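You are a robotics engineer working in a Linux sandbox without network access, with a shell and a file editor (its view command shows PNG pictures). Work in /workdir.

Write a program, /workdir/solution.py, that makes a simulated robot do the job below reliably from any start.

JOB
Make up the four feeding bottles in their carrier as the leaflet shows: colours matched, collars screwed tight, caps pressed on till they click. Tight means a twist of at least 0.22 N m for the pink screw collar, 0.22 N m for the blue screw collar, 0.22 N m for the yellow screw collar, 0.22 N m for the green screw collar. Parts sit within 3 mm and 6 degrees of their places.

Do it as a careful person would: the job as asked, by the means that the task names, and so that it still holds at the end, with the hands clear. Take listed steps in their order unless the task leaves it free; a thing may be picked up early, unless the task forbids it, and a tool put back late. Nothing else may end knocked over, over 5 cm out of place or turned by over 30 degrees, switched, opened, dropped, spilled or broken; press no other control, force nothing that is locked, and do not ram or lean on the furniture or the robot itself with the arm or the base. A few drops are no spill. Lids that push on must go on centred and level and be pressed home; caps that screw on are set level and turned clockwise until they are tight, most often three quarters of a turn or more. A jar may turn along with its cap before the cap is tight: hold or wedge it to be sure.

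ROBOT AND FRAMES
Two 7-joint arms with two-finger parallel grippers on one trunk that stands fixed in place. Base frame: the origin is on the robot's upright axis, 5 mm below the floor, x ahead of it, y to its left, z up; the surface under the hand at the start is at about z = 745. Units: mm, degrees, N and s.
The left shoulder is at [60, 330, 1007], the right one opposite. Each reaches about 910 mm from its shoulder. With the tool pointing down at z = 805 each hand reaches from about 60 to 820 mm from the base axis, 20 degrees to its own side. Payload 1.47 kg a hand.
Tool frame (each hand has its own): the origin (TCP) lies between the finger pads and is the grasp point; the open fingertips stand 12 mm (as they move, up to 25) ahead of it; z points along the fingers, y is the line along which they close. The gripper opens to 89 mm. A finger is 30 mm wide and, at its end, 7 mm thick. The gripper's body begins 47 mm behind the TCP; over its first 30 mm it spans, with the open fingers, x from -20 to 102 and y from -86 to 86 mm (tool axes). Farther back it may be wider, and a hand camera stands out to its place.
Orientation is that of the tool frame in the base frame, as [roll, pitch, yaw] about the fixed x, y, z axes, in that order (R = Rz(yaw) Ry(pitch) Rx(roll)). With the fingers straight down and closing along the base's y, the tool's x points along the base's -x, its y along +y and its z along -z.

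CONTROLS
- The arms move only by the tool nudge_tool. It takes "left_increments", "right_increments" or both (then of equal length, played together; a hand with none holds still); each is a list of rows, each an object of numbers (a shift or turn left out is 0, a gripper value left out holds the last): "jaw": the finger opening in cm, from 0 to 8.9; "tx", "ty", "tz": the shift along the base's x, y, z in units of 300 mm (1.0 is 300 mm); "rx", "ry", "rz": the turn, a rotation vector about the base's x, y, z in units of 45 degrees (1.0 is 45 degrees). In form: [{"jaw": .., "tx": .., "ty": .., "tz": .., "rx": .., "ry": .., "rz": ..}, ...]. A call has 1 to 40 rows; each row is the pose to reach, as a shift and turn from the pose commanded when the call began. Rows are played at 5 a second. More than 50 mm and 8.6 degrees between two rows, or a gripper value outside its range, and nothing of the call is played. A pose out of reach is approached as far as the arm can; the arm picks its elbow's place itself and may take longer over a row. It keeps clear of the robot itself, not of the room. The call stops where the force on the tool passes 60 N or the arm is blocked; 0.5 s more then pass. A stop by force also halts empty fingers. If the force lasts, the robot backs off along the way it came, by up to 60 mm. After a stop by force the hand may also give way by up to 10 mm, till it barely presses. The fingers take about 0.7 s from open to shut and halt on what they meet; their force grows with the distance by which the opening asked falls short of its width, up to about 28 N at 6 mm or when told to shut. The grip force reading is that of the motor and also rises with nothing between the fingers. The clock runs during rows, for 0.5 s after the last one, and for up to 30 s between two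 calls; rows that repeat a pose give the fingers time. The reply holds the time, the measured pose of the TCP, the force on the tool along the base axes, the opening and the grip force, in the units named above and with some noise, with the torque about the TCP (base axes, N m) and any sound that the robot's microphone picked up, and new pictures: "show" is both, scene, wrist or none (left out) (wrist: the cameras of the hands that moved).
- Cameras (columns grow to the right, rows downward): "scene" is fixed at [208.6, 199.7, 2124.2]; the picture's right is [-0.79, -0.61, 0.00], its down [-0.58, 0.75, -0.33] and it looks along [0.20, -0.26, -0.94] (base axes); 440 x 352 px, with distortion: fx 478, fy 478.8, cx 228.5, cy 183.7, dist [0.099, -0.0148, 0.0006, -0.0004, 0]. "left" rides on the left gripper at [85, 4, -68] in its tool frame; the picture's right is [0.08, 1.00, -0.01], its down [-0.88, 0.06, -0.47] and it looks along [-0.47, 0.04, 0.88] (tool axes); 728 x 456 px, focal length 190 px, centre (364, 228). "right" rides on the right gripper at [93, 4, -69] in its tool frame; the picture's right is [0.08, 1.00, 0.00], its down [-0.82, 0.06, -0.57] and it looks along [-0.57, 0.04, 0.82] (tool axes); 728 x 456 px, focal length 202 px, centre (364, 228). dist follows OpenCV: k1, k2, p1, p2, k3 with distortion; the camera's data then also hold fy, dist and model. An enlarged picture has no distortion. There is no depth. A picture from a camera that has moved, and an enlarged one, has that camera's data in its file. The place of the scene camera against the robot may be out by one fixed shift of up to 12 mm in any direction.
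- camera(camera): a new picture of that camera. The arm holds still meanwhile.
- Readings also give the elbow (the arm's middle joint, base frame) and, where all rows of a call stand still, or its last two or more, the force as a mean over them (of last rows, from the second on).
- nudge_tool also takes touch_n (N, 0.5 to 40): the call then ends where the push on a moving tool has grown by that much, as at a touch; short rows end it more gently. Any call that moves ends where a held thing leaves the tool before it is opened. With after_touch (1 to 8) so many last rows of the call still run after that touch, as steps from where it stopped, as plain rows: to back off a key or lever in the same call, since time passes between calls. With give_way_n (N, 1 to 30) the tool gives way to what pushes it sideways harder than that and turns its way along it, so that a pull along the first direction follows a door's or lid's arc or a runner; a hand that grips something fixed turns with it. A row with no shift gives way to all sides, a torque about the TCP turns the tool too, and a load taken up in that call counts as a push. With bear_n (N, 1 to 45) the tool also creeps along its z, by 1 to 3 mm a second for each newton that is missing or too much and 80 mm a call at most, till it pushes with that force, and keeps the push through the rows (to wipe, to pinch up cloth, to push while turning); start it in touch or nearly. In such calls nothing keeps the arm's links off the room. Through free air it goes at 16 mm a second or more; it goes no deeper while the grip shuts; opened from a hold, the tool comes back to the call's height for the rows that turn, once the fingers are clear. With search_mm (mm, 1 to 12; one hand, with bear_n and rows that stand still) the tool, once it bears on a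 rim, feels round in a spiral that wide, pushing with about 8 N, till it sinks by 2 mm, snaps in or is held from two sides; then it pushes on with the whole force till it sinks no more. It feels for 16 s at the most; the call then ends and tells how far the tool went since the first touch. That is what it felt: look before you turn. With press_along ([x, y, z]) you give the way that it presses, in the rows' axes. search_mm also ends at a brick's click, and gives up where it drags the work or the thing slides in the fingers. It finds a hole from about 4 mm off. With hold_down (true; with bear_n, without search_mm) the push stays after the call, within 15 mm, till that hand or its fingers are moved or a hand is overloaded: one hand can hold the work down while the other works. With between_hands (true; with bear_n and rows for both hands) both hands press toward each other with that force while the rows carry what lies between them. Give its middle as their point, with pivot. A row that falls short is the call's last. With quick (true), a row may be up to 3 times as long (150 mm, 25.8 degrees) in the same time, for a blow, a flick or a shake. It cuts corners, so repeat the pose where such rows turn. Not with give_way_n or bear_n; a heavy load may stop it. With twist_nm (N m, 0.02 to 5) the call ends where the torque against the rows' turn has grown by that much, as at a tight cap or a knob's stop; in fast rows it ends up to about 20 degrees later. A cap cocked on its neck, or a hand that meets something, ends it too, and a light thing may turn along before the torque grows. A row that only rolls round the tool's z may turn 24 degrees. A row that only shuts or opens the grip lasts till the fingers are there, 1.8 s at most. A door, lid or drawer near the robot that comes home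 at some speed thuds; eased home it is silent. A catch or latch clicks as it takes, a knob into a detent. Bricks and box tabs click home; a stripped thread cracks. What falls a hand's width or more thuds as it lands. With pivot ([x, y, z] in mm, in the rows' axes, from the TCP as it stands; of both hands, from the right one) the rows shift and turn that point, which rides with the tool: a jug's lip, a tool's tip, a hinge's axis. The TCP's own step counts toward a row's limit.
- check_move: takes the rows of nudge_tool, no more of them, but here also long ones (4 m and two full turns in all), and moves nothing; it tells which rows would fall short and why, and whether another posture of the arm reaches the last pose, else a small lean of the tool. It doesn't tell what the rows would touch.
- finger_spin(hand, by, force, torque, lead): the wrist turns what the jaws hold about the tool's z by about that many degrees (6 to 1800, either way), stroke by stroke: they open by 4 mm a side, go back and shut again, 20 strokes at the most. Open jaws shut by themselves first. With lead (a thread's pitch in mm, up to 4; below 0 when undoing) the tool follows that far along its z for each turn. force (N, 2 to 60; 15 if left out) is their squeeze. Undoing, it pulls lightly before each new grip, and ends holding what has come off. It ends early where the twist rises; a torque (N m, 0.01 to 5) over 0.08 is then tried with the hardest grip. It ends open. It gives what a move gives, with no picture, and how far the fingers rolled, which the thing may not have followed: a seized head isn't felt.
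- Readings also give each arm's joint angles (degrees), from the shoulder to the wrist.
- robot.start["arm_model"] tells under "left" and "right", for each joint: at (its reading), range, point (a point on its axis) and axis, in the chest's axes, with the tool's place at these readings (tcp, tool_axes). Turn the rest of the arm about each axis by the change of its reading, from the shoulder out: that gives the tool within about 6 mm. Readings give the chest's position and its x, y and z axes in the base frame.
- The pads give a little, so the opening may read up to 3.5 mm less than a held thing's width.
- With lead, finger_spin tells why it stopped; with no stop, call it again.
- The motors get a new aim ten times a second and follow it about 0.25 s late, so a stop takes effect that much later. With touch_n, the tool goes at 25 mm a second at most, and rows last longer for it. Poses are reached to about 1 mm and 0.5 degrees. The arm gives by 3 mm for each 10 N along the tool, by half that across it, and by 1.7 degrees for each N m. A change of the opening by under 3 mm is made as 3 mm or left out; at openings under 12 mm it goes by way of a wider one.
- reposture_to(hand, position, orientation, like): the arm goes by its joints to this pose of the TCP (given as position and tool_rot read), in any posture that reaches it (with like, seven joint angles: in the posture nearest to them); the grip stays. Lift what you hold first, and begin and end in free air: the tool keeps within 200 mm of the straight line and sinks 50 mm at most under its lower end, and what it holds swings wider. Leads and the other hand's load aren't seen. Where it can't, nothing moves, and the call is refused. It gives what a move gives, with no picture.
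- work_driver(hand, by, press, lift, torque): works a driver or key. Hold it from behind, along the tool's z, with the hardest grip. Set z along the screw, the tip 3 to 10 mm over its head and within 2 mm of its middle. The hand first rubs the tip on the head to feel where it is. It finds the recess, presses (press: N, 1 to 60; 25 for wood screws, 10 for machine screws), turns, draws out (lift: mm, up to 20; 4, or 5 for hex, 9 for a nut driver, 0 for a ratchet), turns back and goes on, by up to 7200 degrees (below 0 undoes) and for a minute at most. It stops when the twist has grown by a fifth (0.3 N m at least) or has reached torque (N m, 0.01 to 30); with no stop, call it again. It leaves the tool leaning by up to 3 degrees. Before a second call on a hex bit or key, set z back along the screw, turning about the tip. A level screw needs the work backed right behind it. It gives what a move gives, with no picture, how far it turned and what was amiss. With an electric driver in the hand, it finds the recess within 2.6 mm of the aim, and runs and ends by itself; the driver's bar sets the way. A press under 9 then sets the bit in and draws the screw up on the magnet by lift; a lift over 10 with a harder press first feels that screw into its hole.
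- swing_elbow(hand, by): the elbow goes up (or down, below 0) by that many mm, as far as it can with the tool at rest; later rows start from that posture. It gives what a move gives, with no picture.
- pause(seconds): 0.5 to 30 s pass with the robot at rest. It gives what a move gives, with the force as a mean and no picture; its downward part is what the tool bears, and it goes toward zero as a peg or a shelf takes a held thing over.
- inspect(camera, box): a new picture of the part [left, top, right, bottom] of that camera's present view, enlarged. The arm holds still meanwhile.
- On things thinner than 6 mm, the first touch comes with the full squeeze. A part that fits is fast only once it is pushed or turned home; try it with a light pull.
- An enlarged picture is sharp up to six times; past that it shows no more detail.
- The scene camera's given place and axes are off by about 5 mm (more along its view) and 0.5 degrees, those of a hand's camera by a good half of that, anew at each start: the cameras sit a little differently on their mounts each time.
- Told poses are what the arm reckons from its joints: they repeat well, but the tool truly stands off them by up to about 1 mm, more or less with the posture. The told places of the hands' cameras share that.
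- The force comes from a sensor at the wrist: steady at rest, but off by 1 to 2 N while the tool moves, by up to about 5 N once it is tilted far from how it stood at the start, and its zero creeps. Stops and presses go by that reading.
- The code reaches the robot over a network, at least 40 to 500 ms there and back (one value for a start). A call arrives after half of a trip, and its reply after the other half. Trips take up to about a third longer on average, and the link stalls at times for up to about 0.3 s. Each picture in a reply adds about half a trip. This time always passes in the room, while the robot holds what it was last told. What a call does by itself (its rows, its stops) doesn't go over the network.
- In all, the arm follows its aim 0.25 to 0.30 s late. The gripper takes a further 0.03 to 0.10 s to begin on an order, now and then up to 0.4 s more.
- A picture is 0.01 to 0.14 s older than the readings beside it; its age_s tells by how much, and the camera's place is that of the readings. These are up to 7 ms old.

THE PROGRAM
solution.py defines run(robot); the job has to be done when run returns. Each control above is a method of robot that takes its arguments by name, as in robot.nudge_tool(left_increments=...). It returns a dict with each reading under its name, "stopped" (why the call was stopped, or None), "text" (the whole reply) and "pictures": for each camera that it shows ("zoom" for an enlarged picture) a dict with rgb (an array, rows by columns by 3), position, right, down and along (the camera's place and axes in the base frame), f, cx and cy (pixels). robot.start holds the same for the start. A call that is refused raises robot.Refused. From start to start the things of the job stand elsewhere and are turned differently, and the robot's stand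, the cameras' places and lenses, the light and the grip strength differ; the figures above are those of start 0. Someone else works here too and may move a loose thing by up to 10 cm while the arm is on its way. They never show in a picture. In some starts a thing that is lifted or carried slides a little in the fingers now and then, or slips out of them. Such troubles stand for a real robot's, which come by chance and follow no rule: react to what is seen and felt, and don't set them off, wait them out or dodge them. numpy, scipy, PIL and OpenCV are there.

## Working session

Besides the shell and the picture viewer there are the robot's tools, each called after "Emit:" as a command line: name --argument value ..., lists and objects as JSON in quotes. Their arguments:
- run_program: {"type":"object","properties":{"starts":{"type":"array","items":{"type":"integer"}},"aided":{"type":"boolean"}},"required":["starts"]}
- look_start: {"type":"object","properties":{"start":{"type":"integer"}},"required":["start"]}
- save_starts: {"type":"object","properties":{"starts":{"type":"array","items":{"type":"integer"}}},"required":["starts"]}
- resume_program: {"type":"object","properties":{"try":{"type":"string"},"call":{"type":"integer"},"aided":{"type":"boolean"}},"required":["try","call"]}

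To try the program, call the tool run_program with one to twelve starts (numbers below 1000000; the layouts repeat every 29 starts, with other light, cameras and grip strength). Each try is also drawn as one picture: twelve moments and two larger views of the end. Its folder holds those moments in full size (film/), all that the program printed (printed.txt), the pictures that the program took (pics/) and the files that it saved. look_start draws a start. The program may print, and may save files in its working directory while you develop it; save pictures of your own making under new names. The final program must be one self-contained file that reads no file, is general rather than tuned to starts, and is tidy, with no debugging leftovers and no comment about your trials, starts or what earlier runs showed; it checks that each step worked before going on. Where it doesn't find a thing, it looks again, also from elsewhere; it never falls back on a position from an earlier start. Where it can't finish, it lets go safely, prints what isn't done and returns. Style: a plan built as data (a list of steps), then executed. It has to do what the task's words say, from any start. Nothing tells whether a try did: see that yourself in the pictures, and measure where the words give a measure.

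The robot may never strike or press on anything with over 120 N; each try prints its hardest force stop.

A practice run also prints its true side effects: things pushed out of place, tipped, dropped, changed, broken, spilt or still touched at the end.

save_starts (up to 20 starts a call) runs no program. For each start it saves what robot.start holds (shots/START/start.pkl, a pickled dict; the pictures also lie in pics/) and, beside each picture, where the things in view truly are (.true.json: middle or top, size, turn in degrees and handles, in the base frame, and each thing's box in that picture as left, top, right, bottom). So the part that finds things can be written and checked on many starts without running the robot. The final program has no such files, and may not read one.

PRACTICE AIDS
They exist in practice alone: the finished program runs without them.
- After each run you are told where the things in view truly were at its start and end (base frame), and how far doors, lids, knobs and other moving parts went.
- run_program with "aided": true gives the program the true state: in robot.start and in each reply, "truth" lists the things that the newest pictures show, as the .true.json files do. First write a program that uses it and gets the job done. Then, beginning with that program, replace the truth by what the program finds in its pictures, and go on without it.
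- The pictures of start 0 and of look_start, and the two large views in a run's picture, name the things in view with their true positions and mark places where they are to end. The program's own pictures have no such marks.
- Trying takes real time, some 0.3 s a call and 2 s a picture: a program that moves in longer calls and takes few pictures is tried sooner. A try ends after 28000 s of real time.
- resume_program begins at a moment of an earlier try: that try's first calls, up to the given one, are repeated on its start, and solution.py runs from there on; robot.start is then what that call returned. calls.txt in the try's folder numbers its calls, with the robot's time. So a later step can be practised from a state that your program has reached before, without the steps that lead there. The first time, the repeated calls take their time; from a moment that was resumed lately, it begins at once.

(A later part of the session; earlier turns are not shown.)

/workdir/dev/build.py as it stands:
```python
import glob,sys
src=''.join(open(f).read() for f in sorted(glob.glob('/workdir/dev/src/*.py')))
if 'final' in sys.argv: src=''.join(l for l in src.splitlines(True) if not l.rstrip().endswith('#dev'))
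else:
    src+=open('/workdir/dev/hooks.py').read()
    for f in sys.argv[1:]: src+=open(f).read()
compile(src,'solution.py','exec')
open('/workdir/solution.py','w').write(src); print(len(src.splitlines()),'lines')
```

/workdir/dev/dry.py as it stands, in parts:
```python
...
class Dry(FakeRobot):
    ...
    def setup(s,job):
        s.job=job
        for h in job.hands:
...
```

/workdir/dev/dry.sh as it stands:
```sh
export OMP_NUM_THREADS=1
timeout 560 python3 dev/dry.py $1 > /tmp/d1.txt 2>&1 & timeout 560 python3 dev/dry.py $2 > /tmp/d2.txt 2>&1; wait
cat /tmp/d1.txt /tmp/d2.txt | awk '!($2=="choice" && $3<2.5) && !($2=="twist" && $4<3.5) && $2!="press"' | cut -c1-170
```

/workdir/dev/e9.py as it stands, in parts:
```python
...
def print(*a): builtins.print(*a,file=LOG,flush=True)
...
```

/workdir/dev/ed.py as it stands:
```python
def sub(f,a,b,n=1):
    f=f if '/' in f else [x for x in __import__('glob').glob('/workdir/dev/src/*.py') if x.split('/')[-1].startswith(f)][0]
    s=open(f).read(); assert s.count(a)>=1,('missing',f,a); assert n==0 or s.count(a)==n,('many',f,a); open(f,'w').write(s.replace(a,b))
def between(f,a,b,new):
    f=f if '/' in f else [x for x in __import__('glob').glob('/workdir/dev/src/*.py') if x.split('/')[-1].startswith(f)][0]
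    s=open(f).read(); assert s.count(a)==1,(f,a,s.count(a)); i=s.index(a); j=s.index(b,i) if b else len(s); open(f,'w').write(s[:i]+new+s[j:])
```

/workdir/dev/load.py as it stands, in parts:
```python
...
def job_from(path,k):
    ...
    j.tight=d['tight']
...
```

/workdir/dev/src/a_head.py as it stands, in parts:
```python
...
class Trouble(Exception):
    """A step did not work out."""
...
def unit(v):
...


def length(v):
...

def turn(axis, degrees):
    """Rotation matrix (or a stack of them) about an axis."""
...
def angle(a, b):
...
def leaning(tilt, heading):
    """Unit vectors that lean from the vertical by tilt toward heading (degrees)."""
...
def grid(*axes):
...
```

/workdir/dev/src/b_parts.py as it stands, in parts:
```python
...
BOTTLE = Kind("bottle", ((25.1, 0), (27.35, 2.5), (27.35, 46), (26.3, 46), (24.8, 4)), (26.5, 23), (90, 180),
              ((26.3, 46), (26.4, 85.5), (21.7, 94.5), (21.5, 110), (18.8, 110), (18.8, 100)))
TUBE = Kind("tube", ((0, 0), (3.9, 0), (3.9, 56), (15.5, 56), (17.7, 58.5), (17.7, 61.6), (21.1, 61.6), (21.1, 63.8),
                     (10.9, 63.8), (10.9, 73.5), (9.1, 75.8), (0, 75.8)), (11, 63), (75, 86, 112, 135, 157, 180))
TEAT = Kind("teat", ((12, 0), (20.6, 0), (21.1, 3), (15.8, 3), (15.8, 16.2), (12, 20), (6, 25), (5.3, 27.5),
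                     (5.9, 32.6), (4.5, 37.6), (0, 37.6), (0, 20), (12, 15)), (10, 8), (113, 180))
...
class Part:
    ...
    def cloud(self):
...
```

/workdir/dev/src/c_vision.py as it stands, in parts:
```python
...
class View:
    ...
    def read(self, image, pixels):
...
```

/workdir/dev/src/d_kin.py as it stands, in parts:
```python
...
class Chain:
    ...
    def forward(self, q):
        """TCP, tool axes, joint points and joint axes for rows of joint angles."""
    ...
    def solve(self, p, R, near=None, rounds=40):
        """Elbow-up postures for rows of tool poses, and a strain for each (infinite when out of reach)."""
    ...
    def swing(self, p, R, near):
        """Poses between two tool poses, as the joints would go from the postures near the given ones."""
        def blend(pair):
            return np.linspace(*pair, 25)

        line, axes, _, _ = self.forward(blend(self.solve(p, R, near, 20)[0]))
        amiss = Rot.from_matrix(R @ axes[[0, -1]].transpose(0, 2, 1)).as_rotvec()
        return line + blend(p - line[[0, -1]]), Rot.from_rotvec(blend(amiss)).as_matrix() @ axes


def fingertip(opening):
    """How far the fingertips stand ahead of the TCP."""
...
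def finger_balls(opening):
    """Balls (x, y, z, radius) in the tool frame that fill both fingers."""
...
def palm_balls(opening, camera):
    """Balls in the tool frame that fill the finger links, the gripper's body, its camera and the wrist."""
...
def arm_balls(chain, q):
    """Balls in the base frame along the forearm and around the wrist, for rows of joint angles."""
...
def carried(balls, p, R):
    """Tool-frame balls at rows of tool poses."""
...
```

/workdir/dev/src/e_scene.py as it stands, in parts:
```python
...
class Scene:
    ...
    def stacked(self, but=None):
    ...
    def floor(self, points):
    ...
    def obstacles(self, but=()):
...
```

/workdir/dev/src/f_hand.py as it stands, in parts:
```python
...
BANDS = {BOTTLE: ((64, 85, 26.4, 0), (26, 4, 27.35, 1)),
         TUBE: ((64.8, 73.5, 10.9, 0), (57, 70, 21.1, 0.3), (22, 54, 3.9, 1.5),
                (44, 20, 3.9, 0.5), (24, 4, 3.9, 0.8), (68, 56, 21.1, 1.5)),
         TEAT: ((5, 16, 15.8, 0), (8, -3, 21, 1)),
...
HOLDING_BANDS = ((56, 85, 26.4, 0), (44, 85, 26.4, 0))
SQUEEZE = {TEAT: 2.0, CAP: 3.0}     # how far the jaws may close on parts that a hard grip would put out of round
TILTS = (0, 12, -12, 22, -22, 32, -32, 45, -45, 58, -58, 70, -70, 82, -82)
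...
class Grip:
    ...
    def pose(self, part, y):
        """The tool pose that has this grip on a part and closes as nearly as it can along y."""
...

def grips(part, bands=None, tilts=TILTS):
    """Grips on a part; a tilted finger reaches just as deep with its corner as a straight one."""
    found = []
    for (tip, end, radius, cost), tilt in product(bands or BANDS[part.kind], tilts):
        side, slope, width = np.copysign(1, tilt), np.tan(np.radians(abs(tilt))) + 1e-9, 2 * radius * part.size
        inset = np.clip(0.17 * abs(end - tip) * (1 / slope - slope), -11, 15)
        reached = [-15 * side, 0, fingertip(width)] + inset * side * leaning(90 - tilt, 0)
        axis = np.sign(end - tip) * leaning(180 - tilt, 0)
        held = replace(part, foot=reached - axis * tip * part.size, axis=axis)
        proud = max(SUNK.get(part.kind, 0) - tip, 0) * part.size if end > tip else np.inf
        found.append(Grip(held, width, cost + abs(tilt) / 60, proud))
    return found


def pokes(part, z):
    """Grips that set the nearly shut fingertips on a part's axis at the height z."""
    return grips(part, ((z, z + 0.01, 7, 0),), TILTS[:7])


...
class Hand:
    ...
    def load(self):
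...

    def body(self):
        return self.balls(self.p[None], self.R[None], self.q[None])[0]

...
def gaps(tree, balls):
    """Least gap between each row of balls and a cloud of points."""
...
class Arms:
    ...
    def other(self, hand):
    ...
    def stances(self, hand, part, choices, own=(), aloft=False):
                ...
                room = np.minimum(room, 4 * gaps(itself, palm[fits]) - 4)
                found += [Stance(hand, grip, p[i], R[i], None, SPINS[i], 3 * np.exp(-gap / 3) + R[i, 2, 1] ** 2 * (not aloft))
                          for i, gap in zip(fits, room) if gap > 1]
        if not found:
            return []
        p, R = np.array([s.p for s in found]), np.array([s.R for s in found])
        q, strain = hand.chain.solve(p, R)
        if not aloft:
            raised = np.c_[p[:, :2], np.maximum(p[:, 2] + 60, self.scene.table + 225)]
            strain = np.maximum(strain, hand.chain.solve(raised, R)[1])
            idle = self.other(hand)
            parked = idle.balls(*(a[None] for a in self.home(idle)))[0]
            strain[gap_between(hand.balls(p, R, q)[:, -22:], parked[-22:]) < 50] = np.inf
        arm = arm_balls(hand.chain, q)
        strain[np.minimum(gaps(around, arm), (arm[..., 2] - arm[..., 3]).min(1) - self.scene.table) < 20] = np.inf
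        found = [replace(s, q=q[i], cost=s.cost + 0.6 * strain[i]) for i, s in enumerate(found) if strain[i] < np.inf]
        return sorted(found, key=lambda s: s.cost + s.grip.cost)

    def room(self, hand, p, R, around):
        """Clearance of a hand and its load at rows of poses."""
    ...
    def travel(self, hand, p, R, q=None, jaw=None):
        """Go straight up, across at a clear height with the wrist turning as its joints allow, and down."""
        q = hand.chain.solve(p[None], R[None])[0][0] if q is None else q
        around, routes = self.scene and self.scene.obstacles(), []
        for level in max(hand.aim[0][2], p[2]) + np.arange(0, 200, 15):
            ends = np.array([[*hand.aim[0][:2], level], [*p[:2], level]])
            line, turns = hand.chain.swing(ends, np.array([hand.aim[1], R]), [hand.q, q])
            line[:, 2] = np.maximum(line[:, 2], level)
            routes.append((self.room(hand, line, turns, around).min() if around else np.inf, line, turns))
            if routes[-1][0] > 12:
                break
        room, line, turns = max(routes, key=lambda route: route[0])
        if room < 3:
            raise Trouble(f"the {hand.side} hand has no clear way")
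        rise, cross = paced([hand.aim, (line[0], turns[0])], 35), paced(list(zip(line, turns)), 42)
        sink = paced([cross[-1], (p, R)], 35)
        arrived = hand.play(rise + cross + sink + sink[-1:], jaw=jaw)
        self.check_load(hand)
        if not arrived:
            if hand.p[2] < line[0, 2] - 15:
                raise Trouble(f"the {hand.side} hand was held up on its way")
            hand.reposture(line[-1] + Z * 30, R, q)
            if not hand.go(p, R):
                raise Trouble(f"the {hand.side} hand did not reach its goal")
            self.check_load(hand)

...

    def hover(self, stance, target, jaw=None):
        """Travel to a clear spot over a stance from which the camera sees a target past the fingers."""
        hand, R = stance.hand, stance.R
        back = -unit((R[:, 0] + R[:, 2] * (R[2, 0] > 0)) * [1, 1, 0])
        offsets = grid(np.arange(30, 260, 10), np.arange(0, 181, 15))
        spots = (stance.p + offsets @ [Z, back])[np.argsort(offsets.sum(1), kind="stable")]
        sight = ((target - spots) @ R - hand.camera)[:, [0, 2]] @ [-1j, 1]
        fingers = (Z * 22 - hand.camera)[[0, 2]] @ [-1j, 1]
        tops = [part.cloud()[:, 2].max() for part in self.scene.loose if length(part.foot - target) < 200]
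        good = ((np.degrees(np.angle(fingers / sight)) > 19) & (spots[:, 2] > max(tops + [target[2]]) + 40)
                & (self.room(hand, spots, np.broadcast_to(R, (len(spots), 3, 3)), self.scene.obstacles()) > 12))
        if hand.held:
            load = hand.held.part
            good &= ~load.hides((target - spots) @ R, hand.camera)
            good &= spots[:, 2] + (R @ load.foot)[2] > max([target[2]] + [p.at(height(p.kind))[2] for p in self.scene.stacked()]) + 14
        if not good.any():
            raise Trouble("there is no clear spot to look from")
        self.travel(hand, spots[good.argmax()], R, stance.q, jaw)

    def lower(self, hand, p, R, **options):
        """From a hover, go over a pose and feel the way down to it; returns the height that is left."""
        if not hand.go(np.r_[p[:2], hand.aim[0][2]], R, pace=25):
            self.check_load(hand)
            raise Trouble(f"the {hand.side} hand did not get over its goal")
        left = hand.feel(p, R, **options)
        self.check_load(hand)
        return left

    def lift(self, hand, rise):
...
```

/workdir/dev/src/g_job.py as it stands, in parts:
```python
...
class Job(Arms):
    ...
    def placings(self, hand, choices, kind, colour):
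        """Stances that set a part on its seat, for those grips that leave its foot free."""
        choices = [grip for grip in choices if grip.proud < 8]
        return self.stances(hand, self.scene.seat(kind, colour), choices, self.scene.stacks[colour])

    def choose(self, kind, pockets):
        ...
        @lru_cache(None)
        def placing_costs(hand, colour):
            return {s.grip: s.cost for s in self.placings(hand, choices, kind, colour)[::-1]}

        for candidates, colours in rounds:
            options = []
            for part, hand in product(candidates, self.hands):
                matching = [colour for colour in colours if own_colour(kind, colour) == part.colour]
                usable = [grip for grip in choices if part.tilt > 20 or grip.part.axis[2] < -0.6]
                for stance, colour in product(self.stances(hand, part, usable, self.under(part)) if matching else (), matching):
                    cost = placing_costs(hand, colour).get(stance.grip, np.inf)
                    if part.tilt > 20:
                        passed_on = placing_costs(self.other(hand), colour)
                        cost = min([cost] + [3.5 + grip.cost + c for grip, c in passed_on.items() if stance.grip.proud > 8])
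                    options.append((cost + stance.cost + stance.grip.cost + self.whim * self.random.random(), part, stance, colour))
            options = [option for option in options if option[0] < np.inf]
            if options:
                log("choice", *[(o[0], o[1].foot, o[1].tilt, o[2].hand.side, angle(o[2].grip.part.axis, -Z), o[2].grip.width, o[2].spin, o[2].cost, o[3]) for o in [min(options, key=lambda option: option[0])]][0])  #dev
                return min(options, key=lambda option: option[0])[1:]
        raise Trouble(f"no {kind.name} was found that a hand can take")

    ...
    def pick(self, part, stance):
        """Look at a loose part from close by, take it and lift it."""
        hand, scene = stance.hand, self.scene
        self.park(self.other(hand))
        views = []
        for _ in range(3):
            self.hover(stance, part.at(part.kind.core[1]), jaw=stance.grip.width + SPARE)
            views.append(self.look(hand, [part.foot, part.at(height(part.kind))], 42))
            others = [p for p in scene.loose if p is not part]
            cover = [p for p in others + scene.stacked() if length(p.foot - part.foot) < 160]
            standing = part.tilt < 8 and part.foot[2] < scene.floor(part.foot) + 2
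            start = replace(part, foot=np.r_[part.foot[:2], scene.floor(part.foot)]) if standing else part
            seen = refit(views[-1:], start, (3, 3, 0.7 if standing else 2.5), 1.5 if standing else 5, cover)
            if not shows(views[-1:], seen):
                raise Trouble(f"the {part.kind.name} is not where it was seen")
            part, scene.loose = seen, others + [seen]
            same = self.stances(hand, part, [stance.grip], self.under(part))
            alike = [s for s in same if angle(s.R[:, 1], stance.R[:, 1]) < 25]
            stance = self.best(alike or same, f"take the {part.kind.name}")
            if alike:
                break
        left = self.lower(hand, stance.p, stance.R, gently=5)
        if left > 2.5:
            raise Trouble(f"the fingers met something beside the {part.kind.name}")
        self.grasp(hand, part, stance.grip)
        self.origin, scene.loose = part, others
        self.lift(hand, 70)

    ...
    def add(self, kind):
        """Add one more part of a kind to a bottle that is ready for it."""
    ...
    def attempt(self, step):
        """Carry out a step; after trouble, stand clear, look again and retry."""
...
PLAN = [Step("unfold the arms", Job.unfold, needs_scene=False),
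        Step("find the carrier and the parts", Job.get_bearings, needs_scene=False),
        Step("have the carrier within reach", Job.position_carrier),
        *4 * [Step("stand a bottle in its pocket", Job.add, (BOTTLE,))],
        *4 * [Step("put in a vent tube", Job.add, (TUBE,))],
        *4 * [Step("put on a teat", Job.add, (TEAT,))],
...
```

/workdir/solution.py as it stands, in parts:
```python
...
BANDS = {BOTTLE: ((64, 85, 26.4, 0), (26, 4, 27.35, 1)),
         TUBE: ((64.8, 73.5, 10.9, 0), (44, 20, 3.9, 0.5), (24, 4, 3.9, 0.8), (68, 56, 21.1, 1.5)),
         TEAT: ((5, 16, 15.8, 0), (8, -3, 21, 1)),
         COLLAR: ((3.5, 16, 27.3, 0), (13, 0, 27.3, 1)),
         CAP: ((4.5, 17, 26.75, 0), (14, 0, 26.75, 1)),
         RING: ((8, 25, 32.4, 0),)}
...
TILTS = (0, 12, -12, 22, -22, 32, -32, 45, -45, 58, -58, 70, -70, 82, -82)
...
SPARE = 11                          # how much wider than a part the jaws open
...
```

```bash
cd /workdir && cat > dev/why.py <<'EOF'
def why(j,hand,part,own=()):
    sc=j.scene; level = unit(np.cross(Z, part.axis)) if 5 < part.tilt < 175 else Y
    around, itself = sc.obstacles([part, *own]), cKDTree(np.vstack([p.cloud() for p in (part, *own)]))
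    for (band,tilt),grip in zip(product(BANDS[part.kind],TILTS),grips(part)):
        p,R=grip.pose(part, turn(part.axis, np.array([0,180])) @ level); wide=grip.width+SPARE
        fingers = carried(np.vstack([finger_balls(grip.width), finger_balls(wide)]), p, R); palm = carried(palm_balls(wide, hand.camera), p, R)
        ab=[(b[..., 2] - b[..., 3] - sc.floor(b)).min(1) for b in (fingers,palm)]
        q,st=hand.chain.solve(p,R); st2=hand.chain.solve(np.c_[p[:, :2], np.maximum(p[:, 2] + 60, sc.table + 225)],R)[1]; arm=arm_balls(hand.chain,q)
        for i in range(2):
            if R[i,2,2]<-0.6: print(band[:2],tilt,R[i,:,2],'floor %.0f %.0f fing %.0f palm %.0f self %.0f arm %.0f'%(ab[0][i],ab[1][i],gaps(around,fingers)[i],gaps(around,palm)[i],gaps(itself,palm)[i],gaps(around,arm)[i]),'%.1f %.1f'%(st[i],st2[i]))
EOF
cat > /tmp/t.py <<'EOF'
exec(open('/workdir/dev/load.py').read()); exec(open('/workdir/dev/why.py').read())
for k,h in ((8,0),(14,1)):
    j=job_from(f'dev/scenes/{k}.pkl',k); sc=j.scene
    p=[p for p in sc.loose if p.kind is TUBE][-1]
    sc.loose=[q for q in sc.loose if q.kind not in (BOTTLE,TUBE)]+[p]
    print(k); why(j,j.hands[h],p)
EOF
python3 /tmp/t.py | grep -v 'inf inf'
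```

```text
8
(64.8, 73.5) 22 [ 0.75  0.18 -0.64] floor 3 -17 fing -5 palm 10 self 35 arm 41 1.7 1.1
(64.8, 73.5) -22 [ 0.75  0.18 -0.64] floor 3 36 fing -5 palm 15 self 35 arm 41 0.6 1.1
(64.8, 73.5) 32 [ 0.63  0.15 -0.76] floor 5 9 fing -5 palm 10 self 35 arm 41 1.3 1.0
(64.8, 73.5) -32 [ 0.63  0.15 -0.76] floor 5 42 fing -5 palm 18 self 35 arm 41 0.5 0.5
(64.8, 73.5) 45 [ 0.45  0.11 -0.89] floor 9 42 fing -5 palm 21 self 35 arm 41 1.0 1.1
(64.8, 73.5) -45 [ 0.45  0.11 -0.89] floor 9 50 fing -5 palm 21 self 35 arm 41 0.3 0.1
(64.8, 73.5) 58 [ 0.24  0.06 -0.97] floor 14 56 fing -5 palm 25 self 34 arm 41 1.1 1.1
(64.8, 73.5) -58 [ 0.24  0.06 -0.97] floor 14 56 fing -5 palm 25 self 34 arm 41 0.1 0.0
(64.8, 73.5) 70 [ 0.04  0.01 -1.  ] floor 18 58 fing -4 palm 27 self 32 arm 41 1.2 1.2
(64.8, 73.5) -70 [ 0.04  0.01 -1.  ] floor 18 58 fing -4 palm 27 self 32 arm 41 0.1 0.1
(64.8, 73.5) 82 [-0.16 -0.04 -0.99] floor 13 54 fing -5 palm 23 self 24 arm 41 1.3 inf
(64.8, 73.5) -82 [-0.16 -0.04 -0.99] floor 13 54 fing -5 palm 23 self 24 arm 41 0.1 inf
(57, 70) 22 [ 0.75  0.18 -0.64] floor 2 -18 fing -6 palm 15 self 36 arm 41 1.6 1.0
(57, 70) -22 [ 0.75  0.18 -0.64] floor 2 36 fing -6 palm 10 self 36 arm 41 0.6 1.1
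(57, 70) 32 [ 0.63  0.15 -0.76] floor 3 6 fing -6 palm 16 self 36 arm 41 1.3 1.0
(57, 70) -32 [ 0.63  0.15 -0.76] floor 3 41 fing -6 palm 16 self 36 arm 41 0.5 0.4
(57, 70) 45 [ 0.45  0.11 -0.89] floor 7 38 fing -5 palm 20 self 36 arm 41 1.0 1.1
(57, 70) -45 [ 0.45  0.11 -0.89] floor 7 48 fing -5 palm 20 self 36 arm 41 0.3 0.1
(57, 70) 58 [ 0.24  0.06 -0.97] floor 11 53 fing -5 palm 24 self 34 arm 41 1.1 1.2
(57, 70) -58 [ 0.24  0.06 -0.97] floor 11 53 fing -5 palm 24 self 34 arm 41 0.1 0.0
(57, 70) 70 [ 0.04  0.01 -1.  ] floor 13 55 fing -4 palm 26 self 31 arm 41 1.2 1.3
(57, 70) -70 [ 0.04  0.01 -1.  ] floor 13 55 fing -4 palm 26 self 31 arm 41 0.1 0.1
(57, 70) 82 [-0.16 -0.04 -0.99] floor 10 52 fing -4 palm 25 self 26 arm 41 1.4 inf
(57, 70) -82 [-0.16 -0.04 -0.99] floor 10 52 fing -4 palm 25 self 26 arm 41 0.2 inf
(22, 54) 22 [ 0.75  0.18 -0.64] floor -2 -22 fing -2 palm -5 self -1 arm 20 1.5 1.0
(22, 54) -22 [ 0.75  0.18 -0.64] floor -2 30 fing -2 palm 2 self -1 arm 21 0.6 1.0
(22, 54) 32 [ 0.63  0.15 -0.76] floor -4 -1 fing -4 palm -4 self -1 arm 41 1.1 1.0
(22, 54) -32 [ 0.63  0.15 -0.76] floor -4 32 fing -4 palm 5 self -1 arm 41 0.4 0.4
(22, 54) 45 [ 0.45  0.11 -0.89] floor -4 29 fing -3 palm 3 self 1 arm 41 1.0 1.1
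(22, 54) -45 [ 0.45  0.11 -0.89] floor -4 36 fing -3 palm 12 self 1 arm 41 0.2 0.1
(22, 54) 58 [ 0.24  0.06 -0.97] floor -3 38 fing -2 palm 19 self 4 arm 41 1.1 1.2
(22, 54) -58 [ 0.24  0.06 -0.97] floor -3 38 fing -2 palm 19 self 4 arm 41 0.1 0.1
(22, 54) 70 [ 0.04  0.01 -1.  ] floor -3 37 fing -2 palm 25 self 9 arm 41 1.3 1.4
(22, 54) -70 [ 0.04  0.01 -1.  ] floor -3 37 fing -2 palm 25 self 9 arm 41 0.1 0.2
14
(64.8, 73.5) 82 [ 0.13 -0.02 -0.99] floor 12 54 fing 6 palm 33 self 24 arm 41 0.3 inf
(57, 70) 82 [ 0.13 -0.02 -0.99] floor 9 52 fing 4 palm 31 self 26 arm 41 0.2 inf
(57, 70) -82 [ 0.13 -0.02 -0.99] floor 9 52 fing 4 palm 31 self 26 arm 41 1.4 inf
(22, 54) 82 [ 0.13 -0.02 -0.99] floor -1 40 fing -5 palm 9 self 18 arm 41 0.1 0.2
(22, 54) -82 [ 0.13 -0.02 -0.99] floor -1 40 fing -5 palm 9 self 18 arm 41 1.2 1.4
(44, 20) 58 [ 0.73 -0.1  -0.67] floor -9 -21 fing -2 palm -21 self 23 arm 41 1.3 1.0
(44, 20) -58 [ 0.73 -0.1  -0.67] floor -9 25 fing -2 palm -9 self 23 arm 41 0.5 0.7
(44, 20) 70 [ 0.58 -0.08 -0.81] floor -10 6 fing -4 palm -11 self 24 arm 41 1.0 1.0
(44, 20) -70 [ 0.58 -0.08 -0.81] floor -10 28 fing -4 palm 0 self 24 arm 41 0.4 0.2
(44, 20) 82 [ 0.4  -0.06 -0.92] floor -6 35 fing -5 palm 1 self 28 arm 41 1.0 1.1
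(44, 20) -82 [ 0.4  -0.06 -0.92] floor -6 35 fing -5 palm 14 self 28 arm 41 0.2 0.1
(24, 4) 58 [ 0.73 -0.1  -0.67] floor -14 -26 fing 2 palm -8 self 26 arm 41 1.4 1.0
(24, 4) -58 [ 0.73 -0.1  -0.67] floor -14 20 fing 2 palm -12 self 26 arm 41 0.6 0.7
(24, 4) 70 [ 0.58 -0.08 -0.81] floor -14 2 fing 3 palm -8 self 26 arm 41 1.0 1.0
(24, 4) -70 [ 0.58 -0.08 -0.81] floor -14 24 fing 3 palm -8 self 26 arm 41 0.4 0.2
(24, 4) 82 [ 0.4  -0.06 -0.92] floor -12 29 fing 7 palm 1 self 28 arm 41 1.0 1.1
(24, 4) -82 [ 0.4  -0.06 -0.92] floor -12 29 fing 7 palm 1 self 28 arm 41 0.2 0.1
(68, 56) 58 [ 0.73 -0.1  -0.67] floor -0 -14 fing 0 palm -20 self 33 arm 41 1.2 1.0
(68, 56) -58 [ 0.73 -0.1  -0.67] floor -0 35 fing 0 palm 1 self 34 arm 41 0.5 0.6
(68, 56) 70 [ 0.58 -0.08 -0.81] floor 2 16 fing 0 palm -9 self 31 arm 41 1.0 1.0
(68, 56) -70 [ 0.58 -0.08 -0.81] floor 2 41 fing 0 palm 16 self 31 arm 41 0.4 0.2
(68, 56) 82 [ 0.4  -0.06 -0.92] floor 1 42 fing -0 palm 10 self 26 arm 41 1.1 1.1
(68, 56) -82 [ 0.4  -0.06 -0.92] floor 1 43 fing -0 palm 18 self 26 arm 41 0.2 0.1
```

```bash
cd /workdir && python3 - <<'EOF'
exec(open('dev/ed.py').read())
sub('f','''(57, 70, 21.1, 0.3), (22, 54, 3.9, 1.5),
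''','''(57, 70, 21.1, 0.3), (48, 70, 21.1, 1.2), (22, 54, 3.9, 0.8), (6, 36, 3.9, 1),
''')
between('f','def grips(','def pokes','''def grips(part, bands=None, tilts=TILTS):
    """Grips on a part; a tilted finger reaches just as deep with its corner as a straight one."""
    found = []
    for (tip, end, radius, cost), tilt in product(bands or BANDS[part.kind], tilts):
        side, slope, width = np.copysign(1, tilt), np.tan(np.radians(abs(tilt))) + 1e-9, 2 * radius * part.size
        axis = np.sign(end - tip) * leaning(180 - tilt, 0)
        proud = max(SUNK.get(part.kind, 0) - tip, 0) * part.size if end > tip else np.inf
        deep = np.clip(0.17 * abs(end - tip) * (1 / slope - slope), -11, 15)
        for inset in [deep, -4] if deep < -7 and not bands else [deep]:
            reached = [-15 * side, 0, fingertip(width)] + inset * side * leaning(90 - tilt, 0)
            found.append(Grip(replace(part, foot=reached - axis * tip * part.size, axis=axis), width,
                              cost + abs(tilt) / 60 + (inset - deep) / 8, proud))
    return found


''')
sub('f','''SQUEEZE = {''','''DROP = 16                           # the most that a part may be left to sink onto its seat
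SQUEEZE = {''')
sub('g','grip.proud < 8','grip.proud < DROP'); sub('g','stance.grip.proud > 8','stance.grip.proud > DROP')
sub('g','if part.tilt > 20 or grip.part.axis[2] < -0.6]','if part.tilt > 20 or (grip.part.axis[2] < -0.6 and grip.proud < DROP)]')
sub('f','''            raised = np.c_[p[:, :2], np.maximum(p[:, 2] + 60, self.scene.table + 225)]
            strain = np.maximum(strain, hand.chain.solve(raised, R)[1])
''','''            lifted, high = (hand.chain.solve(np.c_[p[:, :2], z], R, q, 20)[1]
                            for z in (p[:, 2] + 90, np.maximum(p[:, 2], self.scene.table + 235)))
            strain = np.maximum(strain, lifted) + 2 * np.isinf(high)
''')
sub('d','''        """Poses between two tool poses, as the joints would go from the postures near the given ones."""
        def blend(pair):
            return np.linspace(*pair, 25)

        line, axes, _, _ = self.forward(blend(self.solve(p, R, near, 20)[0]))
        amiss = Rot.from_matrix(R @ axes[[0, -1]].transpose(0, 2, 1)).as_rotvec()
        return line + blend(p - line[[0, -1]]), Rot.from_rotvec(blend(amiss)).as_matrix() @ axes
''','''        """Tool poses as the joints go evenly from one pose to another, or from and to the nearest in reach."""
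        return self.forward(np.linspace(*self.solve(p, R, near, 20)[0], 25))[:2]
''')
sub('g','self.lift(hand, 70)','self.lift(hand, 85)')
EOF
bash dev/dry.sh "8 7 17 19" "14 5 18 1"
```

```text
===== 8
put in a vent tube: no tube was found that a hand can take
 241.1 TROUBLE put in a vent tube no tube was found that a hand can take
 248.2 STEP put in a vent tube 1 cpu 24
put in a vent tube: no tube was found that a hand can take
 248.2 TROUBLE put in a vent tube no tube was found that a hand can take
left 4 sim 248 calls 91 pics 21 cpu 24
===== 7
 191.4 choice 4.12 [ 642.1  -164.08  756.65] 81.67 left 82.00 22.51 30 1.61 yellow
left 0 sim 831 calls 317 pics 72 cpu 51
===== 17
 160.0 choice 4.21 [713.41 363.4  817.29] 157.35 left 180.00 7.98 150 0.20 blue
 173.2 handover [ 470.     17.69 1031.89] [ 0. -1. -0.] [ 470.    -53.16 1031.89] [ 0.  1. -0.] [  9.72   5.52   0.63 132.84  97.71  83.12   1.18] [  4.21   4.7    0.55 1
left 0 sim 858 calls 327 pics 74 cpu 50
===== 19
  17.9 !!! unreachable right [ 587.68   46.53 1027.  ] [-0.07 -0.05 -1.  ] [ 35.2   57.27   1.85  19.03  -1.59 108.27  -4.17]
  22.5    short right [605.92  59.55 898.75] [ 585.3    44.9  1025.67] 4.55
  22.5    reposture right [ 587.68   46.53 1057.  ] [ 35.2   57.27   1.85  19.03  -1.59 108.27  -4.17] [35.41 53.29  0.16 70.22 -0.16 56.49 -4.4 ]
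  36.0 !!! unreachable right [ 587.68   46.53 1027.  ] [-0.07 -0.05 -1.  ] [ 35.51  57.26   0.03  19.03  -0.04 108.27  -4.47]
  37.8    short right [ 360.1  -539.98 1027.  ] [ 585.33   44.86 1025.67] 76.22
  37.8    reposture right [ 360.1  -539.98 1057.  ] [ 35.51  57.26   0.03  19.03  -0.04 108.27  -4.47] [-34.99 -30.07   0.   137.72  -0.    62.35   0.02]
left 0 sim 850 calls 321 pics 72 cpu 44
===== 14
 164.6 choice 4.78 [851.17 477.59 827.82] 179.47 left 148.00 8.23 170 0.13 green
 177.6 handover [ 471.51   20.64 1034.77] [-0.18 -0.97 -0.18] [ 470.    -51.87 1056.76] [ 0.    0.94 -0.34] [  9.01   7.95   0.82 122.49  81.56  83.92  69.01] [ 10.22  -5
 218.6 choice 4.35 [ 715.87 -200.71  755.77] 74.22 right 82.00 23.00 190 2.20 blue
put in a vent tube: there is no clear spot to look from
 231.8 TROUBLE put in a vent tube there is no clear spot to look from
 247.3 STEP put in a vent tube 1 cpu 25
put in a vent tube: no tube was found that a hand can take
 305.3 TROUBLE put in a vent tube no tube was found that a hand can take
 312.4 STEP put in a vent tube 1 cpu 31
put in a vent tube: no tube was found that a hand can take
 312.4 TROUBLE put in a vent tube no tube was found that a hand can take
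left 4 sim 312 calls 111 pics 24 cpu 30
===== 5
 182.6 choice 7.18 [754.28 481.66 809.41] 135.98 left 82.00 8.05 0 0.61 green
 202.4 handover [ 476.32    8.77 1052.57] [-0.34 -0.49 -0.8 ] [ 470.    -41.17 1071.82] [ 0.    0.77 -0.64] [22.24 12.16  0.02 93.36 35.85 84.72 96.99] [ 18.37  -8.97  -0
left 0 sim 858 calls 326 pics 74 cpu 56
===== 18
left 0 sim 849 calls 324 pics 72 cpu 47
===== 1
  32.6 slide Carrier(centre=array([713.65, -65.8 , 741.7 ]), yaw=np.float64(-103.77823133712191), size=np.float64(1.05972248193806), match=0.0) Carrier(centre=array([673.
 460.4 twist pink 3.79 left [-0.   -0.98 -0.17] [723.88  -1.11 830.14] [   5.02   68.74    7.98   59.26   80.85   73.09 -126.28] turner tilt 22.00 6
 531.1 twist blue 4.46 right [ 0.    0.98 -0.17] [ 720.86 -113.51  830.14] [  -6.01   66.17    7.94   63.79   74.82   81.24 -128.65] turner tilt 40.00 6
left 0 sim 869 calls 324 pics 74 cpu 44
```

```bash
cd /workdir && python3 - <<'EOF'
exec(open('dev/ed.py').read())
between('f','        for level in max(hand.aim','            routes.append','''        ends = np.array([hand.aim[0], p])
        lowest = ends[:, 2].max()
        if around:
            hang = hand.p[2] - hand.load.cloud()[:, 2].min() if hand.held else 25
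            lowest = self.scene.table + 135 * self.scene.size + hang if length((p - hand.p)[:2]) > 130 else ends[:, 2].min()
        for level in lowest + np.arange(0, 220, 15):
            ends[:, 2] = np.maximum(ends[:, 2], level)
            line, turns = hand.chain.swing(ends, np.array([hand.aim[1], R]), [hand.q, q])
            line[:, 2] = np.maximum(line[:, 2], np.linspace(*line[[0, -1], 2], len(line)))
''')
sub('f','np.arange(0, 181, 15)','np.arange(0, 241, 15)')
sub('dev/why.py','for (band,tilt),grip in zip(product(BANDS[part.kind],TILTS),grips(part)):','for grip in grips(part):\n        band=(round(grip.width),round(min(grip.proud,99))); tilt=round(angle(grip.part.axis,-Z))')
sub('dev/why.py','if R[i,2,2]<-0.6:','if R[i,2,2]<-0.6 and st[i]<0.9 and ab[0][i]>0:')
EOF
sed -i 's/((8,0),(14,1))/((8,0),)/' /tmp/t.py; python3 /tmp/t.py | grep -v 'inf inf'
```

```text
8
(23, 0) 22 [ 0.75  0.18 -0.64] floor 3 36 fing -5 palm 15 self 35 arm 41 0.6 1.1
(23, 0) 32 [ 0.63  0.15 -0.76] floor 5 42 fing -5 palm 18 self 35 arm 41 0.5 0.5
(23, 0) 45 [ 0.45  0.11 -0.89] floor 9 50 fing -5 palm 21 self 35 arm 41 0.3 0.1
(23, 0) 58 [ 0.24  0.06 -0.97] floor 14 56 fing -5 palm 25 self 34 arm 41 0.1 0.0
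(23, 0) 70 [ 0.04  0.01 -1.  ] floor 18 58 fing -4 palm 27 self 32 arm 41 0.1 0.1
(23, 0) 82 [-0.16 -0.04 -0.99] floor 13 54 fing -5 palm 23 self 24 arm 41 0.1 inf
(23, 0) 82 [-0.16 -0.04 -0.99] floor 19 60 fing -3 palm 29 self 28 arm 41 0.1 inf
(44, 5) 22 [ 0.75  0.18 -0.64] floor 2 36 fing -6 palm 10 self 36 arm 41 0.6 1.1
(44, 5) 32 [ 0.63  0.15 -0.76] floor 3 41 fing -6 palm 16 self 36 arm 41 0.5 0.4
(44, 5) 45 [ 0.45  0.11 -0.89] floor 7 48 fing -5 palm 20 self 36 arm 41 0.3 0.1
(44, 5) 58 [ 0.24  0.06 -0.97] floor 11 53 fing -5 palm 24 self 34 arm 41 0.1 0.0
(44, 5) 70 [ 0.04  0.01 -1.  ] floor 13 55 fing -4 palm 26 self 31 arm 41 0.1 0.1
(44, 5) 82 [-0.16 -0.04 -0.99] floor 10 52 fing -4 palm 25 self 26 arm 41 0.2 inf
(44, 5) 82 [-0.16 -0.04 -0.99] floor 16 59 fing -3 palm 31 self 30 arm 41 0.2 inf
(44, 14) 22 [ 0.75  0.18 -0.64] floor 2 36 fing -6 palm 7 self 30 arm 41 0.6 1.1
(44, 14) 32 [ 0.63  0.15 -0.76] floor 2 40 fing -5 palm 12 self 31 arm 41 0.5 0.4
(44, 14) 45 [ 0.45  0.11 -0.89] floor 4 46 fing -5 palm 16 self 29 arm 41 0.3 0.1
(44, 14) 58 [ 0.24  0.06 -0.97] floor 7 49 fing -5 palm 20 self 27 arm 41 0.1 0.1
(44, 14) 70 [ 0.04  0.01 -1.  ] floor 7 49 fing -5 palm 21 self 24 arm 41 0.1 0.1
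(44, 14) 70 [ 0.04  0.01 -1.  ] floor 12 54 fing -4 palm 26 self 27 arm 41 0.1 0.1
(44, 14) 82 [-0.16 -0.04 -0.99] floor 7 49 fing -4 palm 26 self 23 arm 41 0.2 inf
(44, 14) 82 [-0.16 -0.04 -0.99] floor 13 56 fing -2 palm 29 self 28 arm 41 0.2 inf
(8, 41) 70 [ 0.04  0.01 -1.  ] floor 4 44 fing -2 palm 30 self 14 arm 41 0.1 0.2
(8, 58) 70 [ 0.04  0.01 -1.  ] floor 3 43 fing -1 palm 15 self 24 arm 41 0.1 inf
```

```bash
cd /workdir && python3 - <<'EOF'
exec(open('dev/ed.py').read())
between('f','         TUBE: ((64.8','         TEAT:','''         TUBE: ((64.8, 73.5, 10.9, 0), (57, 70, 21.1, 0.3), (48, 72, 21.1, 1.2), (68, 56, 21.1, 1.5),
                (22, 52, 3.9, 0.8), (9, 39, 3.9, 0.8), (-4, 28, 3.9, 1), (44, 20, 3.9, 0.5), (24, 4, 3.9, 0.8)),
''')
sub('f','''        for inset in [deep, -4] if deep < -7 and not bands else [deep]:
''','''        shallow = [abs(end - tip) / 2 / slope - depth for depth in (8, 4.5) if not bands and abs(tilt) > 50]
        for inset in [deep] + [inset for inset in shallow if inset > deep + 2.5]:
''')
sub('f','(inset - deep) / 8','(inset - deep) / 12')
EOF
bash dev/dry.sh "8 19" "14 5"; python3 dev/build.py
```

```text
===== 8
 179.2 choice 6.75 [776.61 301.13 741.35] 72.42 left 58.00 8.07 0 0.36 pink
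 199.0 handover [ 483.13   20.53 1028.51] [-0.19 -0.06 -0.98] [ 452.55  -37.43 1059.54] [ 0.32  0.69 -0.64] [32.99 15.49 -0.87 86.43  8.78 85.68 89.96] [ 32.7  -21.45  -1
left 0 sim 837 calls 325 pics 74 cpu 57
===== 19
left 0 sim 821 calls 319 pics 72 cpu 48
===== 14
 160.4 choice 4.78 [851.17 477.59 827.82] 179.47 left 148.00 8.23 170 0.13 green
 173.4 handover [ 471.51   20.64 1034.77] [-0.18 -0.97 -0.18] [ 470.    -51.87 1056.76] [ 0.    0.94 -0.34] [  9.01   7.95   0.82 122.49  81.56  83.92  69.01] [ 10.22  -5
 213.6 choice 4.13 [ 715.87 -200.71  755.77] 74.22 right 82.00 23.00 190 1.73 blue
put in a vent tube: there is no clear spot to look from
 226.4 TROUBLE put in a vent tube there is no clear spot to look from
 249.1 STEP put in a vent tube 1 cpu 29
put in a vent tube: no tube was found that a hand can take
 304.9 TROUBLE put in a vent tube no tube was found that a hand can take
 312.0 STEP put in a vent tube 1 cpu 35
put in a vent tube: no tube was found that a hand can take
 312.0 TROUBLE put in a vent tube no tube was found that a hand can take
left 4 sim 312 calls 113 pics 24 cpu 35
===== 5
 178.8 choice 6.92 [754.28 481.66 809.41] 135.98 left 82.00 8.05 0 0.51 green
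 196.8 handover [ 476.87    9.74 1053.73] [-0.34 -0.49 -0.8 ] [ 470.    -41.17 1071.82] [ 0.    0.77 -0.64] [22.11 12.18  0.02 93.15 35.81 84.96 97.  ] [ 18.37  -8.97  -0
left 0 sim 835 calls 326 pics 74 cpu 56
1731 lines
```

```bash
cd /workdir && cat > /tmp/t2.py <<'EOF'
import sys; sys.argv=['x']
exec(open('/workdir/dev/dry.py').read())
k=14
j=job_from(f'dev/scenes/{k}.pkl',k); r=j.hands[0].robot; r.setup(j)
for st in PLAN[3:8]: j.attempt(st)
try: j.add(TUBE)
except Trouble as e:
    tb=e.__traceback__
    while tb.tb_next: tb=tb.tb_next
    L=tb.tb_frame.f_locals; globals().update({k:v for k,v in L.items() if k!='self'})
    print(R,back,stance.p,target,hand.held.part)
    print((np.degrees(np.angle(fingers / sight)) > 19).sum(),(spots[:, 2] > max(tops + [target[2]]) + 40).sum(), j.room(hand, spots, np.broadcast_to(R, (len(spots), 3, 3)), j.scene.obstacles()).max(), j.other(hand).p)
EOF
python3 /tmp/t2.py | tail
```

```text
  27.4 choice 0.31 [773.53 306.54 752.08] 0.00 left 12.00 55.71 180 0.07 blue
  62.6 choice 0.33 [ 758.8  -285.9   752.57] 0.00 right 12.00 55.71 180 0.05 yellow
  97.1 choice 0.31 [751.12 483.69 751.48] 0.00 left 12.00 55.71 190 0.06 green
 132.4 choice 4.78 [851.17 477.59 827.82] 179.47 left 148.00 8.23 170 0.13 green
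 145.4 handover [ 471.51   20.64 1034.77] [-0.18 -0.97 -0.18] [ 470.    -51.87 1056.76] [ 0.    0.94 -0.34] [  9.01   7.95   0.82 122.49  81.56  83.92  69.01] [ 10.22  -5.96  -0.43 129.86  78.1   71.08  -0.19]
 185.5 choice 4.13 [ 715.87 -200.71  755.77] 74.22 right 82.00 23.00 190 1.73 blue
[[-0.02  0.98 -0.17]
 [ 0.14  0.17  0.98]
 [ 0.99 -0.   -0.14]] [ 0.17 -0.98 -0.  ] [685.73  39.43 895.94] [683.12  54.22 874.48] Part(kind=Kind(name='tube', profile=((0, 0), (3.9, 0), (3.9, 56), (15.5, 56), (17.7, 58.5), (17.7, 61.6), (21.1, 61.6), (21.1, 63.8), (10.9, 63.8), (10.9, 73.5), (9.1, 75.8), (0, 75.8)), core=(11, 63), tilts=(75, 86, 112, 135, 157, 180), clear=()), foot=array([-83.73,   0.  ,  26.93]), axis=array([ 0.99, -0.  , -0.14]), size=np.float64(1.0550318349452201), colour='teal', match=0.7)
21 391 55.0 [ 359.87  539.92 1027.  ]
```

```bash
cd /workdir && python3 - <<'EOF'
exec(open('dev/ed.py').read())
between('f','    def hover(self','    def lower(','''    def hover(self, stance, target, jaw=None):
        """Travel to a clear spot over a stance from which the camera sees a target past the fingers."""
        hand, R = stance.hand, stance.R
        back = -unit((R[:, 0] + R[:, 2] * (R[2, 0] > 0)) * [1, 1, 0])
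        offsets = grid(np.arange(30, 260, 10), np.arange(0, 181, 15), np.arange(-90, 91, 30))
        spots = (stance.p + offsets @ [Z, back, np.cross(Z, back)])[np.argsort(np.abs(offsets) @ [1, 1, 2.5])]
        sight = (target - spots) @ R - hand.camera
        blinds = np.vstack([finger_balls(jaw or hand.opening), palm_balls(jaw or hand.opening, hand.camera)[:-2]])
        rays = blinds[:, :3] - hand.camera
        beside = angle(sight[:, None], rays) - np.degrees(blinds[:, 3] / length(rays))
        good = (beside.min(1) > 7) & (angle(sight, Z * 22 - hand.camera) > 19) & (angle(sight, hand.camera_axes[:, 2]) < 40)
        near = [part for part in self.scene.loose + self.scene.stacked() if length((part.foot - target)[:2]) < 170]
        top = max([target[2]] + [part.cloud()[:, 2].max() for part in near])
        spots = spots[good & (spots[:, 2] > top + 14 + hand.hang(R))][:200]
        if len(spots):
            turns = np.broadcast_to(R, (len(spots), 3, 3))
            strain = hand.chain.solve(spots, turns, [stance.q] * len(spots), 20)[1]
            spots = spots[(self.room(hand, spots, turns, self.scene.obstacles()) > 12) & (strain < np.inf)]
        if not len(spots):
            raise Trouble("there is no clear spot to look from")
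        self.travel(hand, spots[0], R, stance.q, jaw)

''')
sub('f','''    def body(self):''','''    def hang(self, R):
        """How far the fingertips, or what they hold, reach below the TCP."""
        return max(25, -self.held.part.carried(0, R).cloud()[:, 2].min() if self.held else 0)

    def body(self):''')
sub('f','''            hang = hand.p[2] - hand.load.cloud()[:, 2].min() if hand.held else 25
            lowest = self.scene.table + 135 * self.scene.size + hang if length((p - hand.p)[:2]) > 130 else ends[:, 2].min()
''','''            far = length((p - hand.p)[:2]) > 130
            lowest = self.scene.table + 135 * self.scene.size + hand.hang(hand.R) if far else ends[:, 2].min()
''')
EOF
bash dev/dry.sh "8 19 1 23 0" "14 5 17 18 7"; python3 dev/build.py
```

```text
===== 8
 181.8 choice 6.75 [776.61 301.13 741.35] 72.42 left 58.00 8.07 0 0.36 pink
 201.6 handover [ 483.13   20.53 1028.51] [-0.19 -0.06 -0.98] [ 452.55  -37.43 1059.54] [ 0.32  0.69 -0.64] [32.99 15.49 -0.87 86.43  8.78 85.68 89.96] [ 32.7  -21.45  -1
left 0 sim 847 calls 325 pics 74 cpu 58
===== 19
left 0 sim 822 calls 319 pics 72 cpu 51
===== 1
  31.2 slide Carrier(centre=array([713.65, -65.8 , 741.7 ]), yaw=np.float64(-103.77823133712191), size=np.float64(1.05972248193806), match=0.0) Carrier(centre=array([673.
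 451.0 twist pink 3.79 left [-0.   -0.98 -0.17] [723.88  -1.11 830.14] [   5.02   68.74    7.98   59.26   80.85   73.09 -126.28] turner tilt 22.00 6
 523.7 twist blue 4.46 right [ 0.    0.98 -0.17] [ 720.86 -113.51  830.14] [  -6.01   66.17    7.94   63.79   74.82   81.24 -128.65] turner tilt 40.00 6
left 0 sim 859 calls 324 pics 74 cpu 51
===== 23
  30.0 slide Carrier(centre=array([706.84,  92.69, 746.05]), yaw=np.float64(24.49647443515054), size=np.float64(0.9914532836165497), match=0.0) Carrier(centre=array([666.
 428.6 twist green 3.72 right [ 0.    0.98 -0.17] [717.32  34.49 830.08] [   8.25   68.71    7.93   59.33   82.87   70.6  -126.37] turner tilt 32.00 8
 500.1 twist blue 4.12 left [-0.   -1.   -0.05] [707.   143.32 827.62] [ -10.22   68.02    8.42   65.43   77.3    87.8  -132.7 ] turner tilt 32.00 6
left 0 sim 824 calls 322 pics 74 cpu 42
===== 0
left 0 sim 833 calls 320 pics 72 cpu 44
===== 14
 159.6 choice 4.78 [851.17 477.59 827.82] 179.47 left 148.00 8.23 170 0.13 green
 172.6 handover [ 471.51   20.64 1034.77] [-0.18 -0.97 -0.18] [ 470.    -51.87 1056.76] [ 0.    0.94 -0.34] [  9.01   7.95   0.82 122.49  81.56  83.92  69.01] [ 10.22  -5
 212.8 choice 4.13 [ 715.87 -200.71  755.77] 74.22 right 82.00 23.00 190 1.73 blue
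 461.3 twist pink 4.07 left [-0.17 -0.97 -0.17] [685.66 158.68 836.01] [ -10.61   68.18    8.04   58.92   65.48   93.53 -128.07] turner tilt 32.00 6
left 0 sim 858 calls 324 pics 74 cpu 57
===== 5
 178.2 choice 6.92 [754.28 481.66 809.41] 135.98 left 82.00 8.05 0 0.51 green
 196.6 handover [ 476.87    9.74 1053.73] [-0.34 -0.49 -0.8 ] [ 470.    -41.17 1071.82] [ 0.    0.77 -0.64] [22.11 12.18  0.02 93.15 35.81 84.96 97.  ] [ 18.37  -8.97  -0
left 0 sim 849 calls 326 pics 74 cpu 58
===== 17
 158.4 choice 4.21 [713.41 363.4  817.29] 157.35 left 180.00 7.98 150 0.20 blue
 171.2 handover [ 470.     17.69 1031.89] [ 0. -1. -0.] [ 470.    -53.16 1031.89] [ 0.  1. -0.] [  9.72   5.52   0.63 132.84  97.71  83.12   1.18] [  4.21   4.7    0.55 1
left 0 sim 858 calls 327 pics 74 cpu 57
===== 18
left 0 sim 826 calls 324 pics 72 cpu 47
===== 7
 186.4 choice 3.83 [ 642.1  -164.08  756.65] 81.67 left 82.00 22.51 30 1.58 yellow
put in a vent tube: there is no clear spot to look from
 201.4 TROUBLE put in a vent tube there is no clear spot to look from
 219.3 STEP put in a vent tube 1 cpu 240
put in a vent tube: no tube was found that a hand can take
 273.7 TROUBLE put in a vent tube no tube was found that a hand can take
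 280.4 STEP put in a vent tube 1 cpu 245
put in a vent tube: no tube was found that a hand can take
 280.4 TROUBLE put in a vent tube no tube was found that a hand can take
left 4 sim 280 calls 104 pics 22 cpu 25
1738 lines
```

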